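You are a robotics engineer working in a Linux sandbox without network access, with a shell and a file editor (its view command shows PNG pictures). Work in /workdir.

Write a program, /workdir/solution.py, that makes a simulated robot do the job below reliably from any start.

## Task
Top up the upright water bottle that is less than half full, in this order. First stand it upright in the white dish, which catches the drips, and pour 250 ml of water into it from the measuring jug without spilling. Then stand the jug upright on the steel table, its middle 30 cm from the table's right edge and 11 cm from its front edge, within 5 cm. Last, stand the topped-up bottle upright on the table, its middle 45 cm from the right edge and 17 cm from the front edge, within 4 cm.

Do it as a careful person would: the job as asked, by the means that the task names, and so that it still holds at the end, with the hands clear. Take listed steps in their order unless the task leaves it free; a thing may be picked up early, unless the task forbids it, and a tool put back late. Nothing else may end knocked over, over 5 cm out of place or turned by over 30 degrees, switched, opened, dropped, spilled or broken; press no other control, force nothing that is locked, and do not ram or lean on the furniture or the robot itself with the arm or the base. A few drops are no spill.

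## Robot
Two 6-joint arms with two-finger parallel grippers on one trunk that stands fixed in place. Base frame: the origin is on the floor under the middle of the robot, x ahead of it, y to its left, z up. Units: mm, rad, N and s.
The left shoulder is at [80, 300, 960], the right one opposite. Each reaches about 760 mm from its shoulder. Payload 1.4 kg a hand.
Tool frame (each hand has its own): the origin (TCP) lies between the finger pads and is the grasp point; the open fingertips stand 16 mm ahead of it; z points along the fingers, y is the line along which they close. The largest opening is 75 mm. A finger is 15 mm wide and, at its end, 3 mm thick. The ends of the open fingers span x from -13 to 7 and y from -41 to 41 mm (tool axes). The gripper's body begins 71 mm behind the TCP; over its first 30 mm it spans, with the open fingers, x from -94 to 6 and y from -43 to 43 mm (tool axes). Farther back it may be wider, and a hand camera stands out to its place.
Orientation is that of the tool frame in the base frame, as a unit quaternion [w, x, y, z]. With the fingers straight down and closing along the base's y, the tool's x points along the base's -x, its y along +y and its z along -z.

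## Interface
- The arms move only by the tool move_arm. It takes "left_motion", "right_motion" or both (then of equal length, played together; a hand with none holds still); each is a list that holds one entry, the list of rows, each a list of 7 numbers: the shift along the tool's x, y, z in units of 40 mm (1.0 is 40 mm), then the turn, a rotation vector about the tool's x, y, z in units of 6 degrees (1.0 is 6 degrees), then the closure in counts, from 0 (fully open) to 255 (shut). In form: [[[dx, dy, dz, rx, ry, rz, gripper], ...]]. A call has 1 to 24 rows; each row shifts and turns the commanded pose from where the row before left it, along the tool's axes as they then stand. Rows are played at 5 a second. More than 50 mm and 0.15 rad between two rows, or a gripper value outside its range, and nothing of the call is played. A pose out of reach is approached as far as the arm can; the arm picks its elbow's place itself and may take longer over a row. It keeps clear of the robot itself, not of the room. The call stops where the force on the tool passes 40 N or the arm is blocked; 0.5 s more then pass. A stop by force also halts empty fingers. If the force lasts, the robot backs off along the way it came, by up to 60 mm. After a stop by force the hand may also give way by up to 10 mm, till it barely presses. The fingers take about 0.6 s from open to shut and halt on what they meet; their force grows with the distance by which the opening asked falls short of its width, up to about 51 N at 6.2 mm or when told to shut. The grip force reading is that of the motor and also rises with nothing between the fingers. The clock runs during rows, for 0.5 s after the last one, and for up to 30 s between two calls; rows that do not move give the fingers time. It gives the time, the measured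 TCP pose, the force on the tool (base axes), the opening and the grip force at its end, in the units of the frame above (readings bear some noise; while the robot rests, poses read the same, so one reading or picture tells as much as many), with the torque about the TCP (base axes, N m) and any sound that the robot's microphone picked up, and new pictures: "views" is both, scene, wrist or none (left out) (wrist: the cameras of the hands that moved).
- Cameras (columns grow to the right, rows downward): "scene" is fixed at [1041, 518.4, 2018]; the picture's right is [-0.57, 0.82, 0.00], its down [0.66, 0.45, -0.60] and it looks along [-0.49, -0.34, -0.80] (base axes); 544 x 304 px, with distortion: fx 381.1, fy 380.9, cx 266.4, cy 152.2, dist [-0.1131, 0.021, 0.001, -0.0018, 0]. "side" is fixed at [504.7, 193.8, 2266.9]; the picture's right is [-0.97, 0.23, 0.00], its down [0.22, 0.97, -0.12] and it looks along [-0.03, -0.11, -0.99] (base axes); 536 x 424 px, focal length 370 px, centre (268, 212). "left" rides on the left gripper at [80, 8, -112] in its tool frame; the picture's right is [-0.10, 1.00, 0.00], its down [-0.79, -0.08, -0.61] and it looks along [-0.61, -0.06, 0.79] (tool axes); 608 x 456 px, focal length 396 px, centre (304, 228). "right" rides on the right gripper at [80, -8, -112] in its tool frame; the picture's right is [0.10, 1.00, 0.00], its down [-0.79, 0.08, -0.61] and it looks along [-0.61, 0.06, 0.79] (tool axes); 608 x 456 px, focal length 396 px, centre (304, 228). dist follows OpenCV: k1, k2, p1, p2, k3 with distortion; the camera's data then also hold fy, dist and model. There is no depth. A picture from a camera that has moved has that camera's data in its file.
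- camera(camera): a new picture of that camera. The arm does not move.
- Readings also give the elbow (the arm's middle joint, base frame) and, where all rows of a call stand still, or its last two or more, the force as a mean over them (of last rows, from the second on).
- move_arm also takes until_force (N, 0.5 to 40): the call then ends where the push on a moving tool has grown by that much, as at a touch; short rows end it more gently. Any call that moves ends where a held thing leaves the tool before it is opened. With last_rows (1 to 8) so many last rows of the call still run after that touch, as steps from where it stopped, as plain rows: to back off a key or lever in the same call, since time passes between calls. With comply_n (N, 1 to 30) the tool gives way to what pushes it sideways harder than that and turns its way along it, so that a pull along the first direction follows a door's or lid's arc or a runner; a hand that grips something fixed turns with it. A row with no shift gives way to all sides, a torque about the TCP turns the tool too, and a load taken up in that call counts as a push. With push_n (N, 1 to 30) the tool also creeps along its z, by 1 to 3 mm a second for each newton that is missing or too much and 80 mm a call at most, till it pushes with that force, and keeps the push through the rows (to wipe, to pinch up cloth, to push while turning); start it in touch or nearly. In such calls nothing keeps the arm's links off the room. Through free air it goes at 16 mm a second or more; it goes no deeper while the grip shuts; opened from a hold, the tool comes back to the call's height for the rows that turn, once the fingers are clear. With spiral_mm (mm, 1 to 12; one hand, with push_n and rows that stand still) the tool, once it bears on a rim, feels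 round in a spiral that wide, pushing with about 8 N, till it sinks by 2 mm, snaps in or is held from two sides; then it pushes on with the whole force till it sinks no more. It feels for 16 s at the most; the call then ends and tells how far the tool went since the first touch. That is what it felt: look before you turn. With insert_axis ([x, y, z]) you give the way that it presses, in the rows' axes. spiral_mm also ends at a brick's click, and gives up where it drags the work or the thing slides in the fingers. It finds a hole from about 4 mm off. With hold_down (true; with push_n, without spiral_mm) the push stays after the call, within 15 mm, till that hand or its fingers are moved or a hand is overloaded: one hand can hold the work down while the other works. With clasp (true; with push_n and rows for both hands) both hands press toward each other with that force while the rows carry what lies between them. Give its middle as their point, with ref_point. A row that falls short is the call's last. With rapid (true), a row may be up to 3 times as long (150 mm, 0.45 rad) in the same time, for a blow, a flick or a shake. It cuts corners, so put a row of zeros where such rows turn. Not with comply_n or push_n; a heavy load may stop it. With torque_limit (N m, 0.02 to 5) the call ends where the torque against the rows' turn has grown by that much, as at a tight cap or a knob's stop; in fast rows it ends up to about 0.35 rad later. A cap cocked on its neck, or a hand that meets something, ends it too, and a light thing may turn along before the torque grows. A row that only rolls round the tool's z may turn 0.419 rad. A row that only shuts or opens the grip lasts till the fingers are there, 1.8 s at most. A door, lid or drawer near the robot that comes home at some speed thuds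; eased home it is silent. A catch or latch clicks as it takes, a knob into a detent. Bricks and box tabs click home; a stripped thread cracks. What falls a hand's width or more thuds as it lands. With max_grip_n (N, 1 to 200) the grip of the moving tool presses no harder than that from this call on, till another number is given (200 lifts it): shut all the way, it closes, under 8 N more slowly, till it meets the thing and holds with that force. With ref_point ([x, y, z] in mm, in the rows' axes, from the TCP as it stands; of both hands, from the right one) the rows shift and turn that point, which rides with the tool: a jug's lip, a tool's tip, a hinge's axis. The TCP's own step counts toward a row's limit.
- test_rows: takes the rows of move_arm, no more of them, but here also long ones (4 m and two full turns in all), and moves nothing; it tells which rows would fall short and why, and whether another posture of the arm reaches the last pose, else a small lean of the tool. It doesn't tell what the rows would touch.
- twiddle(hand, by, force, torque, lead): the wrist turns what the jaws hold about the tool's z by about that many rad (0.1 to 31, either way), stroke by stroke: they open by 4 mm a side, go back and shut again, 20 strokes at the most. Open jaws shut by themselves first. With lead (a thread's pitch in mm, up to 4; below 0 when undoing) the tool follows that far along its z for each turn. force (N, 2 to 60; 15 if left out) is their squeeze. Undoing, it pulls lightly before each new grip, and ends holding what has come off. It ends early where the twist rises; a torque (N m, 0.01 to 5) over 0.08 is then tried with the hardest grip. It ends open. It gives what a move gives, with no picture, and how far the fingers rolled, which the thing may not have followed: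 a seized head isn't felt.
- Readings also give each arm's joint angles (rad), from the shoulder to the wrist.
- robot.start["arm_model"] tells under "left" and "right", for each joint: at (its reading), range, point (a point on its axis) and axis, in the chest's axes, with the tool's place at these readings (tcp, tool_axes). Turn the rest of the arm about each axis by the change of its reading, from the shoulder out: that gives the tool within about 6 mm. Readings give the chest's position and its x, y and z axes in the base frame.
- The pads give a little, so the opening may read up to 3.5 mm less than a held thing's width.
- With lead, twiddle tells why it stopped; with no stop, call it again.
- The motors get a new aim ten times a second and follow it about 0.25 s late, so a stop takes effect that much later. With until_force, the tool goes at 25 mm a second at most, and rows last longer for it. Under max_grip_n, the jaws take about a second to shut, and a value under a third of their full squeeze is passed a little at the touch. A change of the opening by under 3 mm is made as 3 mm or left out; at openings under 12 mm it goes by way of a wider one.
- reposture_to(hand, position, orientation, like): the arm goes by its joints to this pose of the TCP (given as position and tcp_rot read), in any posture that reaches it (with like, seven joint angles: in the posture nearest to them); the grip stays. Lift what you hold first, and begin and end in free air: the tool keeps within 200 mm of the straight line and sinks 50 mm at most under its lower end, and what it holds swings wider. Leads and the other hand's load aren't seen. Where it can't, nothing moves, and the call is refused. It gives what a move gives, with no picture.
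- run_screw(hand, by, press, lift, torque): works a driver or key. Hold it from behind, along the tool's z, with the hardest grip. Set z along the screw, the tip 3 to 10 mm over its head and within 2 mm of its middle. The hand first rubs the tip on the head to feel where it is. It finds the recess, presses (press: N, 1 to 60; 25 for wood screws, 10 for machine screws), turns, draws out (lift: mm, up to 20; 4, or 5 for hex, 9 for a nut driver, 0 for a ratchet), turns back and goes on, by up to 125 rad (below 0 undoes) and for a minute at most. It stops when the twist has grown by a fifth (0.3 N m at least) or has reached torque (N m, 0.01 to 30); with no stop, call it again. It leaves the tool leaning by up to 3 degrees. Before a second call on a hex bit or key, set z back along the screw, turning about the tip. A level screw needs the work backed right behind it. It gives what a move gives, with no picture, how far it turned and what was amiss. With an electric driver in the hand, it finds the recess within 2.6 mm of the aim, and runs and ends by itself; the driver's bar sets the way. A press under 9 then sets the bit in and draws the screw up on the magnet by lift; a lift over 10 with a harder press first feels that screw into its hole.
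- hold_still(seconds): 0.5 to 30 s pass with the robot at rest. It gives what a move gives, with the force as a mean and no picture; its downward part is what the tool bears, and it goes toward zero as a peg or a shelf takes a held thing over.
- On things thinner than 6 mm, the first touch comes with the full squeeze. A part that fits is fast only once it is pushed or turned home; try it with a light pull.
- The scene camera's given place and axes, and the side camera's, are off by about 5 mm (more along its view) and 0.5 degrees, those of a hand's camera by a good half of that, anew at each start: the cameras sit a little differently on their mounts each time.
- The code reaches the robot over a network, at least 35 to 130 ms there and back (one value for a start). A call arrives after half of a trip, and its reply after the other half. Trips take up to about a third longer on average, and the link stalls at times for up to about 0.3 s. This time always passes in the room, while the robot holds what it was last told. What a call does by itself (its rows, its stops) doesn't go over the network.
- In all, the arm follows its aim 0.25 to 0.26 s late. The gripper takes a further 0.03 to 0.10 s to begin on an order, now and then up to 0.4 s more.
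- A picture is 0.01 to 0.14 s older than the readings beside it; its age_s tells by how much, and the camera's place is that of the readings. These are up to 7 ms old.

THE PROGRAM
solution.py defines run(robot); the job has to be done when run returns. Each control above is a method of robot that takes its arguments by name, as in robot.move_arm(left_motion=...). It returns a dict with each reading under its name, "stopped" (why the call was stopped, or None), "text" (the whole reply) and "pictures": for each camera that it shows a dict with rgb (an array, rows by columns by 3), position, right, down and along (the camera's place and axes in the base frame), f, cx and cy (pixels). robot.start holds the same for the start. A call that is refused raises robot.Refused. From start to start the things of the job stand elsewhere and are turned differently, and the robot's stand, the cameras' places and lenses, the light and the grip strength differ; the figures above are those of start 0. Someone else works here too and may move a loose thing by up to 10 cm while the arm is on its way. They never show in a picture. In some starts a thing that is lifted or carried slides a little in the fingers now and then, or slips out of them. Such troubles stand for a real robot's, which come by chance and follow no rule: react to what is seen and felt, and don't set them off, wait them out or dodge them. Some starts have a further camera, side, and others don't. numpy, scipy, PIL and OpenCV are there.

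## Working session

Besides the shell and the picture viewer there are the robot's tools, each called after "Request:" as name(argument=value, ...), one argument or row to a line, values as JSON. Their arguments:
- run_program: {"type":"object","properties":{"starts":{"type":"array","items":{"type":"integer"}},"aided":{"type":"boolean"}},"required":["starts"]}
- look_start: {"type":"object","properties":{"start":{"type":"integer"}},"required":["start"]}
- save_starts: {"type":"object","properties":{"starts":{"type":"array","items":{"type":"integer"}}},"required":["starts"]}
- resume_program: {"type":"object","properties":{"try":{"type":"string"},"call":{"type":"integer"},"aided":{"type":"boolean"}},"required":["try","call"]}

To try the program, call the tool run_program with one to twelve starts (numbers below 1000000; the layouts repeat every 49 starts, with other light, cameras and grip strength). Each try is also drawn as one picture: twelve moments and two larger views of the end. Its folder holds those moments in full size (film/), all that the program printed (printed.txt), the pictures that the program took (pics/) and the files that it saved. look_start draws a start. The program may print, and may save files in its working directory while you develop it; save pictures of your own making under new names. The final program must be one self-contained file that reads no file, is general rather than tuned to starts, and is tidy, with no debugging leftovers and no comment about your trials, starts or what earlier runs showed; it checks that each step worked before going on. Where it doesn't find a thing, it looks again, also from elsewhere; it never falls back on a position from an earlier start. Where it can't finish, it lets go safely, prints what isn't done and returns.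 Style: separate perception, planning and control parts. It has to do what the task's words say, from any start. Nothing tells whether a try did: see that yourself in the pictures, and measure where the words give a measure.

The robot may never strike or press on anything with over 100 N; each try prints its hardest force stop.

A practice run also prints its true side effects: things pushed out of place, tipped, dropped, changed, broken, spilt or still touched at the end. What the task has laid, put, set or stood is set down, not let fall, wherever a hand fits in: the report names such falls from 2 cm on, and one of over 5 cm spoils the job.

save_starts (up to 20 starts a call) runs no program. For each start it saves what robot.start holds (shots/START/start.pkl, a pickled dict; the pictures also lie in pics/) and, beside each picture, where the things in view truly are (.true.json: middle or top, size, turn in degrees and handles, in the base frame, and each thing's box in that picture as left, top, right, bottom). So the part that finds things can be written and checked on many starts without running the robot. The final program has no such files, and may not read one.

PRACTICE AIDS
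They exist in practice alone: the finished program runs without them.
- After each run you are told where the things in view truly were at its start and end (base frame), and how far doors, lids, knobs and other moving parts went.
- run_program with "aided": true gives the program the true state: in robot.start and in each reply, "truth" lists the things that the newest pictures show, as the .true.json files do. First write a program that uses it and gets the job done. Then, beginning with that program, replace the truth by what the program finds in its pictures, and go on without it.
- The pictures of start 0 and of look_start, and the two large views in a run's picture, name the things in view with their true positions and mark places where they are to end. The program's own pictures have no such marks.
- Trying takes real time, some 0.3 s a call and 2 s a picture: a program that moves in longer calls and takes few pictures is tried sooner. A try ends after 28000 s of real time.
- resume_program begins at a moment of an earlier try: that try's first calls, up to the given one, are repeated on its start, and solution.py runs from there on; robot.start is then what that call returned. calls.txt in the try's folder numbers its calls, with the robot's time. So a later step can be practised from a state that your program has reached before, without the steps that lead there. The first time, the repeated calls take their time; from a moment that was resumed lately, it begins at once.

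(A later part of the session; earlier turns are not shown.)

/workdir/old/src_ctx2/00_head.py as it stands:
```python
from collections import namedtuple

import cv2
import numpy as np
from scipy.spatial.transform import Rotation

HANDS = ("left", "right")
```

```bash
cd /workdir && ls && wc -l src/*.py
```

```text
__pycache__
build.sh
cal1.pkl
cal1.py
cal2.py
cal3.py
cal4.py
cal5.pkl
cal5.py
cal6.py
cal7.py
ctl0.py
ctl1.py
ctl2.py
dev.py
ed.py
ex1.py
ex2.py
ex3.py
ex4.py
ex5.py
ex6.py
ex7.py
ex8.py
kin.py
mock.py
mock0.py
mont.py
old
par.pkl
pics
ref16.pkl
runs
shots
solution.py
src
start0
summ.py
t1.py
t10.py
t11.py
t12.py
t13.py
t14.py
t15.py
t16.py
t17.py
t18.py
t19.py
t2.py
t20.py
t21.py
t22.py
t23.py
t24.py
t25.py
t3.py
t4.py
t5.py
t6.py
t7.py
t8.py
t9.py
v
wd.py
yawc.pkl
    26 src/00_head.py
   194 src/10_geometry.py
   221 src/20_shapes.py
   289 src/30_edges.py
   218 src/50_world.py
   204 src/55_lookout.py
   363 src/60_plan.py
   120 src/70_arm.py
   160 src/80_skills.py
   124 src/85_pour.py
   220 src/90_job.py
  2139 total
```

```bash
cd /workdir && cat src/00_head.py src/10_geometry.py src/20_shapes.py
```

```text
"""Tops up the part-filled water bottle with 250 ml from the measuring jug.

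Perception fits the contours of the dish, the bottle, the jug and the table to the pictures of
the hand cameras, and one filter estimates their places together with the errors of both arms.
Planning picks views, grips, places and routes from that estimate. Control moves the soft arms,
pours by the water level seen in the bottle, and checks each step before it takes the next.
Units: mm, rad, N, s and ml.
"""
from collections import namedtuple

import cv2
import numpy as np
from scipy.linalg import block_diag
from scipy.spatial.transform import Rotation

HANDS = ("left", "right")
AMOUNT = 250.0
JUG_GOAL, JUG_LEEWAY = np.array([110.0, 300.0, 0.0]), 50.0  # from the table's front right corner
BOTTLE_GOAL, BOTTLE_LEEWAY = np.array([170.0, 450.0, 0.0]), 40.0
DISH_LEEWAY = 50.0


class Setback(Exception):
    """A step did not work out; the job looks again and plans anew."""


# ======================================================================================
# Geometry (poses are 4 by 4 frames, or arrays of them)
# ======================================================================================

rad = np.radians
UP = np.array([0.0, 0.0, 1.0])


def norm(v):
    return np.sqrt(np.einsum("...c,...c->...", v, v))


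def unit(v):
    v = np.asarray(v, float)
    return v / (norm(v)[..., None] + 1e-12)


def wrap(angle):
    return (angle + np.pi) % (2 * np.pi) - np.pi


def heading(angle):
    return np.stack([np.cos(angle), np.sin(angle), np.zeros(np.shape(angle))], -1)


def bearing(v):
    return np.arctan2(v[..., 1], v[..., 0])


def skew(v):
    return np.cross(np.eye(3), np.asarray(v)[..., None, :])


def rotation(vector):
    angle = norm(np.asarray(vector, float))[..., None, None]
    cross = skew(unit(vector))
    return np.eye(3) + np.sin(angle) * cross + (1 - np.cos(angle)) * cross @ cross


def nearest_rotation(matrix):
    u, _, vt = np.linalg.svd(matrix)
    return u @ vt


def pose(position=(0, 0, 0), axes=np.eye(3)):
    result = np.zeros(np.broadcast_shapes(np.shape(position)[:-1], np.shape(axes)[:-2]) + (4, 4))
    result[..., :3, :3], result[..., :3, 3], result[..., 3, 3] = axes, position, 1
    return result


def origin(frame):
    return frame[..., :3, 3]


def inverse(frame):
    back = frame[..., :3, :3].swapaxes(-1, -2)
    return pose(-(back @ frame[..., :3, 3:])[..., 0], back)


def apply(frame, points):
    points = np.asarray(points, float)
    moved = np.atleast_2d(points) @ frame[..., :3, :3].swapaxes(-1, -2) + frame[..., None, :3, 3]
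    return moved[..., 0, :] if points.ndim == 1 else moved


def shifted(frame, shift):
    return pose(origin(frame) + shift, frame[..., :3, :3])


def nudged(frame, step):
    """The frame after a shift (3 numbers) and a turn (3 numbers) along its own axes."""
    return frame @ pose(step[..., :3], rotation(step[..., 3:]))


def step_between(a, b):
    """The step for which nudged(a, step) is b."""
    change = inverse(a) @ b
    turn = Rotation.from_matrix(change[..., :3, :3].reshape(-1, 3, 3)).as_rotvec()
    return np.concatenate([origin(change), turn.reshape(origin(change).shape)], -1)


def line_between(a, b, count):
    """So many poses on the straight way from a to b, without a itself."""
    shares = np.arange(1, count + 1)[:, None] / count
    return nudged(a[..., None, :, :], step_between(a, b)[..., None, :] * shares)


def adjoint(frame):
    """Turns a small step along the frame's own axes into one along the outer axes."""
    axes = frame[:3, :3]
    return np.block([[axes, skew(origin(frame)) @ axes], [np.zeros((3, 3)), axes]])


def standing(position, yaw=0.0):
    return pose(position, rotation(np.multiply.outer(yaw, UP)))


def yaw_of(frame):
    return bearing(frame[..., :3, 0])


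def tilt_of(frame):
    return np.arccos(np.clip(frame[..., 2, 2], -1, 1))


def apart(a, b):
    """The level distance between two points."""
    return norm((a - b)[..., :2])


def tool_pose(position, azimuth, pitch):
    """A tool that points toward the azimuth, dips by the pitch and closes level."""
    return standing(position, azimuth) @ pose(axes=rotation(np.multiply.outer(pitch + np.pi / 2, (0, 1, 0))))


def combinations(*choices):
    """For each list of choices, its value in every combination with the others."""
    return [grid.ravel() for grid in np.meshgrid(*choices, indexing="ij")]


def lattice(xs, ys, zs=(0,)):
    return np.stack(combinations(xs, ys, zs), 1).astype(float)


def circle(radius, height, count):
    """Points of a level circle, with their outward directions."""
    outward = heading(np.arange(count) * 2 * np.pi / count)
    return outward * radius + UP * height, outward


def resampled(line, spacing):
    """Evenly spaced points of a polyline, with its directions there."""
    line = np.asarray(line, float)
    length = np.r_[0, np.cumsum(norm(np.diff(line, axis=0)))]
    at = np.linspace(0, length[-1], int(length[-1] / spacing) + 2)
    points = np.stack([np.interp(at, length, column) for column in line.T], 1)
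    return points, unit(np.gradient(points, axis=0))


class Chain:
    """The joints of one arm. A posture is six joint angles."""
    JOINTS = [0, 1, 3, 4, 5, 6]
    STIFFNESS = np.array([80, 80, 80, 10, 10, 10]) * 1e3  # N mm for each rad
    LEAST_ELBOW = 0.5

    def __init__(self, model, chest):
        def column(key):
            return np.array(model[key], float)[self.JOINTS]

        self.zero = column("at")
        self.low, self.high = column("range").T
        self.low[2] = self.LEAST_ELBOW
        self.points, self.axes = apply(chest, column("point")), unit(column("axis") @ chest[:3, :3].T)
        self.tool = chest @ pose(model["tcp"], nearest_rotation(np.transpose(model["tool_axes"])))
        self.screws = np.zeros((6, 4, 4))
        self.screws[:, :3, :3], self.screws[:, :3, 3] = skew(self.axes), np.cross(self.points, self.axes)

    def forward(self, posture):
        """The tool's pose, and a point and the direction of each joint's axis."""
        angles = (posture - self.zero)[..., None, None]
        moves = np.eye(4) + np.sin(angles) * self.screws + (1 - np.cos(angles)) * (self.screws @ self.screws)
        for k in range(1, 6):
            moves[..., k, :, :] = moves[..., k - 1, :, :] @ moves[..., k, :, :]
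        turns = moves[..., :3, :3]
        return (moves[..., 5, :, :] @ self.tool, (turns @ self.points[..., None])[..., 0] + origin(moves),
                (turns @ self.axes[..., None])[..., 0])

    def solve(self, tools):
        """The postures for these tool poses, joint ranges aside, and by how much they miss."""
        posture = np.broadcast_to([0, 0.4, 1.5, 0.2, np.pi / 2, 0], tools.shape[:-2] + (6,)).copy()
        wrist = apply(tools, (-43, 0, -200))
        turn = bearing(wrist - self.points[0]) - bearing(self.points[3] - self.points[0])
        posture[..., 0] = self.zero[0] + turn * self.axes[0, 2]
        for _ in range(12):
            tool, points, axes = self.forward(posture)
            twist = np.cross(tool[..., :3, :3], tools[..., :3, :3], axis=-2).sum(-1) / 2
            error = np.concatenate([origin(tools) - origin(tool), 200 * twist], -1)
            if norm(error).max() < 0.02:
                break
            rows = np.concatenate([np.cross(axes, origin(tool)[..., None, :] - points), 200 * axes], -1)
            step = np.linalg.solve(rows @ rows.swapaxes(-1, -2) + 25 * np.eye(6), rows @ error[..., None])[..., 0]
            posture += step / np.maximum(np.abs(step).max(-1, keepdims=True) / 0.6, 1)
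            posture[..., 2] = np.maximum(posture[..., 2], self.LEAST_ELBOW - 0.15)
        return posture, norm(error)

    def margin(self, posture):
        return np.minimum(posture - self.low, self.high - posture).min(-1)

    def sag(self, posture, centre):
        """How far each joint gives way to 1 N that hangs at this point of the tool."""
        tool, points, axes = self.forward(posture)
        return np.cross(axes, origin(tool @ pose(centre))[..., None, :] - points)[..., 2] / self.STIFFNESS


# ======================================================================================
# Perception: the shapes of the things (origin in the middle of the foot, z up)
# ======================================================================================

EDGE, BRIGHT, BLUE, RIDGE, GLINT = range(5)  # how a contour shows in a picture


def labelled(points, normals, kind):
    """A contour: its points, their outward normals across the line of sight, and their kinds."""
    return points, normals, np.full(len(points), kind)


def curve_contour(eye, points, directions, outward, kind):
    normals = unit(np.cross(points - eye, directions))
    normals *= np.where((normals * outward).sum(1) < 0, -1, 1)[:, None]
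    return labelled(points, normals, kind)


def ring_contour(eye, radius, height, count, kind):
    points, outward = circle(radius, height, count)
    return curve_contour(eye, points, np.cross(UP, outward), outward, kind)


def joined(*contours):
    return [np.concatenate(column) for column in zip(*contours)]


def chosen(contour, keep):
    return [column[keep] for column in contour]


class Solid:
    """A body of revolution, given by (radius, height) pairs from the foot up."""
    HULL = ()  # upright cylinders (x, radius, bottom, top) that enclose the whole thing
    BLUENESS = (-0.6, 0.35)  # the range of log(blue / red) in its middle
    ROUND = True

    def __init__(self, profile, spacing):
        self.samples, directions = resampled(profile, spacing)
        self.slopes = -directions[:, 0] / np.maximum(directions[:, 1], 1e-3)
        self.axis = np.outer(np.linspace(0.1, 0.85, 12) * profile[-1][1], UP)
        self.skin = np.concatenate([circle(radius, height, radius // 7 + 1)[0] + (x, 0, 0)
                                    for x, radius, bottom, top in self.HULL
                                    for height in np.linspace(bottom, top, (top - bottom) // 70 + 2)])

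    def radius_at(self, height):
        return np.interp(height, self.samples[:, 1], self.samples[:, 0], left=-99, right=-99)

    def distance(self, points):
        x, radius, bottom, top = np.transpose(self.HULL)
        beside = np.hypot(points[..., :1] - x, points[..., 1:2]) - radius
        beyond = np.maximum(bottom - points[..., 2:], points[..., 2:] - top)
        return box_distance(np.stack([beside, beyond], -1)).min(-1)

    def covers(self, eye, points, margin, in_front=True):
        """Whether the lines of sight to the points pass through the body."""
        rays = points - eye
        radii, heights = self.samples.T
        rise = np.where(np.abs(rays[:, 2:]) < 1e-6, 1e-6, rays[:, 2:])
        nearest = -(rays[:, :2] @ eye[:2])[:, None] / (rays[:, :2] ** 2).sum(1, keepdims=True)
        reach = np.c_[(heights - eye[2]) / rise, nearest]
        limits = np.c_[np.broadcast_to(radii, (len(rays), len(radii))), self.radius_at(eye[2] + nearest * rise)]
        inside = (norm(eye[:2] + reach[..., None] * rays[:, None, :2]) < limits + margin) & (reach > 0)
        return (inside & (reach < 1) if in_front else inside).any(1)

    def silhouette(self, eye, kind):
        radii, heights = self.samples.T
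        cosine = (radii - self.slopes * (eye[2] - heights)) / max(norm(eye[:2]), 1e-3)
        keep = np.tile(np.abs(cosine) < 1, 2)
        half = np.arccos(np.clip(cosine, -1, 1))
        outward = heading(bearing(eye) + np.r_[half, -half])[:, :2]
        points = np.c_[outward * np.tile(radii, 2)[:, None], np.tile(heights, 2)][keep]
        return labelled(points, unit(np.c_[outward, np.tile(self.slopes, 2)])[keep], kind)

    def outer(self, eye, *contours):
        """Those contour points that stand against the background."""
        contour = joined(*contours)
        return chosen(contour, ~self.covers(eye, contour[0], -0.4, in_front=False))


def box_distance(excess):
    """The signed distance to a box, from how far a point lies outside it along each axis."""
    return norm(np.maximum(excess, 0)) + np.minimum(excess.max(-1), 0)


class Dish(Solid):
    HULL = [(0, 61, 0, 41)]
    FLOOR = np.array([0.0, 0.0, 4.0])
    SLACK = 22.0  # between its wall and a bottle in its middle

    def __init__(self):
        super().__init__([(50.7, 0), (58.5, 38)], 5)

    def contours(self, eye):
        return joined(ring_contour(eye, 61.2, 40, 64, BRIGHT),
                      self.outer(eye, self.silhouette(eye, EDGE), ring_contour(eye, 50.7, 0, 28, EDGE)))


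class Bottle(Solid):
    HULL = [(0, 32, 0, 195), (0, 16, 195, 233)]
    BLUENESS = (0.05, 3)
    MOUTH = np.array([0.0, 0.0, 232.5])
    WALL, EMPTY_WEIGHT = 1.5, 0.25

    def __init__(self):
        super().__init__([(28.3, 1.5), (31.7, 6.5), (31.9, 48), (31.6, 86), (31.2, 98), (29.6, 110),
                          (27.6, 122), (25.4, 134), (26.5, 146), (29.1, 158), (31.4, 170), (31.3, 182),
                          (28.5, 192), (22.5, 200), (17.6, 206), (12.2, 211), (12.9, 220), (12.6, 232)], 4)
        self.levels = np.arange(3.0, 232.0)
        self.volumes = np.cumsum(np.pi * (self.radius_at(self.levels) - self.WALL) ** 2) / 1000

    def volume(self, level):
        return np.interp(level, self.levels, self.volumes)

    def level(self, volume):
        return np.interp(volume, self.volumes, self.levels)

    def contours(self, eye):
        return self.outer(eye, self.silhouette(eye, BLUE), ring_contour(eye, 28.3, 1.2, 36, BLUE),
                          ring_contour(eye, 12.6, 232.5, 32, BLUE))


class BareJug(Solid):
    """The jug without its spout and handle, for as long as their direction is unknown."""
    HULL = [(0, 105, 0, 145)]
    HEIGHT, SLANT, SPOUT = 144.8, 0.0675, 0.0

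    def __init__(self):
        super().__init__([(50.6, 1.7), (59.9, 139.3)], 7)
        angles = np.linspace(-np.pi, np.pi, 361)
        spout = self.SPOUT * np.exp(-np.abs(angles / 0.3) ** 1.93)
        rim = heading(angles) * (58.6 + spout)[:, None] + UP * self.HEIGHT
        self.rim, self.front_rim = resampled(rim, 4.5), resampled(rim[160:201], 4.5)
        heights = np.r_[8:112:7, 112:143:3][:, None]
        radii = 50.5 + self.SLANT * heights + spout * np.clip((heights - 122) / 22.8, 0, 1) ** 1.2
        self.wall = heading(angles) * radii[..., None] + UP * heights[..., None]
        self.wall_normals = unit(np.cross(np.gradient(self.wall, axis=1), np.gradient(self.wall, axis=0)))

    def contours(self, eye):
        points, directions = self.rim
        rim = curve_contour(eye, points, directions, points * (1, 1, 0), RIDGE)
        facing = (self.wall_normals * (self.wall - eye)).sum(-1)
        grazed = np.nonzero(facing[:, 1:] * facing[:, :-1] < 0)
        return joined(rim, self.outer(eye, labelled(self.wall[grazed], self.wall_normals[grazed], EDGE),
                                      ring_contour(eye, 50.6, 1.7, 48, EDGE)))


class Jug(BareJug):
    """x points to the spout; the handle's bar stands on the other side."""
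    HULL = [(0, 56, 0, 75), (0, 60, 75, 145), (60, 11, 125, 145), (-93, 12, 28, 136), (-72, 12, 122, 137)]
    SPOUT, EMPTY_WEIGHT, ROUND = 11.6, 1.0, False
    MIDDLE = np.array([-8.0, 0.0, 0.0])
    LIP = np.array([70.3, 0.0, BareJug.HEIGHT])
    FRONT = np.array([LIP, (58.7, 0, 122), (50.6, 0, 0)])  # the wall under the lip

    def __init__(self):
        super().__init__()
        self.bar = resampled([(-60, 0, 129.6), (-84.5, 0, 131), (-93, 0, 127.4), (-96.4, 0, 119), (-93, 0, 32)], 5)
        self.tilts = rad(np.arange(0, 96, 2))
        self.capacities = np.array([self._capacity(tilt) for tilt in self.tilts])

    def _capacity(self, tilt):
        x, z, _ = lattice(np.arange(-59, 60, 2), np.arange(5, 145, 2)).T
        widths = 2 * np.sqrt(np.maximum((47.4 + self.SLANT * z) ** 2 - x ** 2, 0))
        depths = (self.LIP[2] - z) * np.cos(tilt) - (self.LIP[0] - x) * np.sin(tilt)
        return (widths * np.clip(depths / 2 + 0.5, 0, 1)).sum() * 4 / 1000

    def capacity(self, tilt):
        """How much it holds at this tilt."""
        return np.interp(tilt, self.tilts, self.capacities)

    def brimming_tilt(self, volume):
        return np.interp(-volume, -self.capacities, self.tilts)

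    def bar_sides(self, eye):
        """The bar's middle line, the direction across it as seen, and the way to its contour."""
        points, directions = self.bar
        across = unit(np.cross(points - eye, directions))
        axes = np.array([5.6, 11.3, 5.6])
        return points, across, axes ** 2 * across / norm(axes * across)[..., None]

    def contours(self, eye):
        points, across, reach = self.bar_sides(eye)
        bar = joined(labelled(points + reach, across, EDGE), labelled(points - reach, -across, EDGE))
        return joined(super().contours(eye), chosen(bar, ~self.covers(eye, bar[0], 1)))


class TableTop:
    """The origin is the front right corner. The front edge and a seam near the right edge glint."""
    ROUND = False

    def __init__(self, width):
        lines = [((0, 0), (0, width), GLINT), ((0, 38), (250, 38), GLINT), ((0, 0), (210, 0), EDGE)]
        self.lines = [(*resampled(np.c_[(start, end), (0, 0)], 6), kind) for start, end, kind in lines]

    def contours(self, eye):
        return joined(*(curve_contour(eye, points, directions, np.cross(directions, UP), kind)
                        for points, directions, kind in self.lines))


class Balls:
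    """An arm, as far as it hides things."""

    def __init__(self, centres, radii):
        self.centres, self.radii = centres, radii

    def covers(self, eye, points, margin):
        return (self.sight_gaps(eye, points) < margin).any(-1)

    def sight_gaps(self, eye, points):
        """By how much each line of sight misses each ball."""
        rays, centres = (points - eye)[..., None, :], self.centres - eye[..., None, :]
        shares = np.clip((rays * centres).sum(-1) / norm(rays) ** 2, 0, 1)
        return norm(rays * shares[..., None] - centres) - self.radii


TABLE, CORNER = TableTop(1200), TableTop(250)
DISH, BOTTLE, JUG, BARE_JUG = Dish(), Bottle(), Jug(), BareJug()
WATER_WEIGHT = 0.00981  # N for each ml
```

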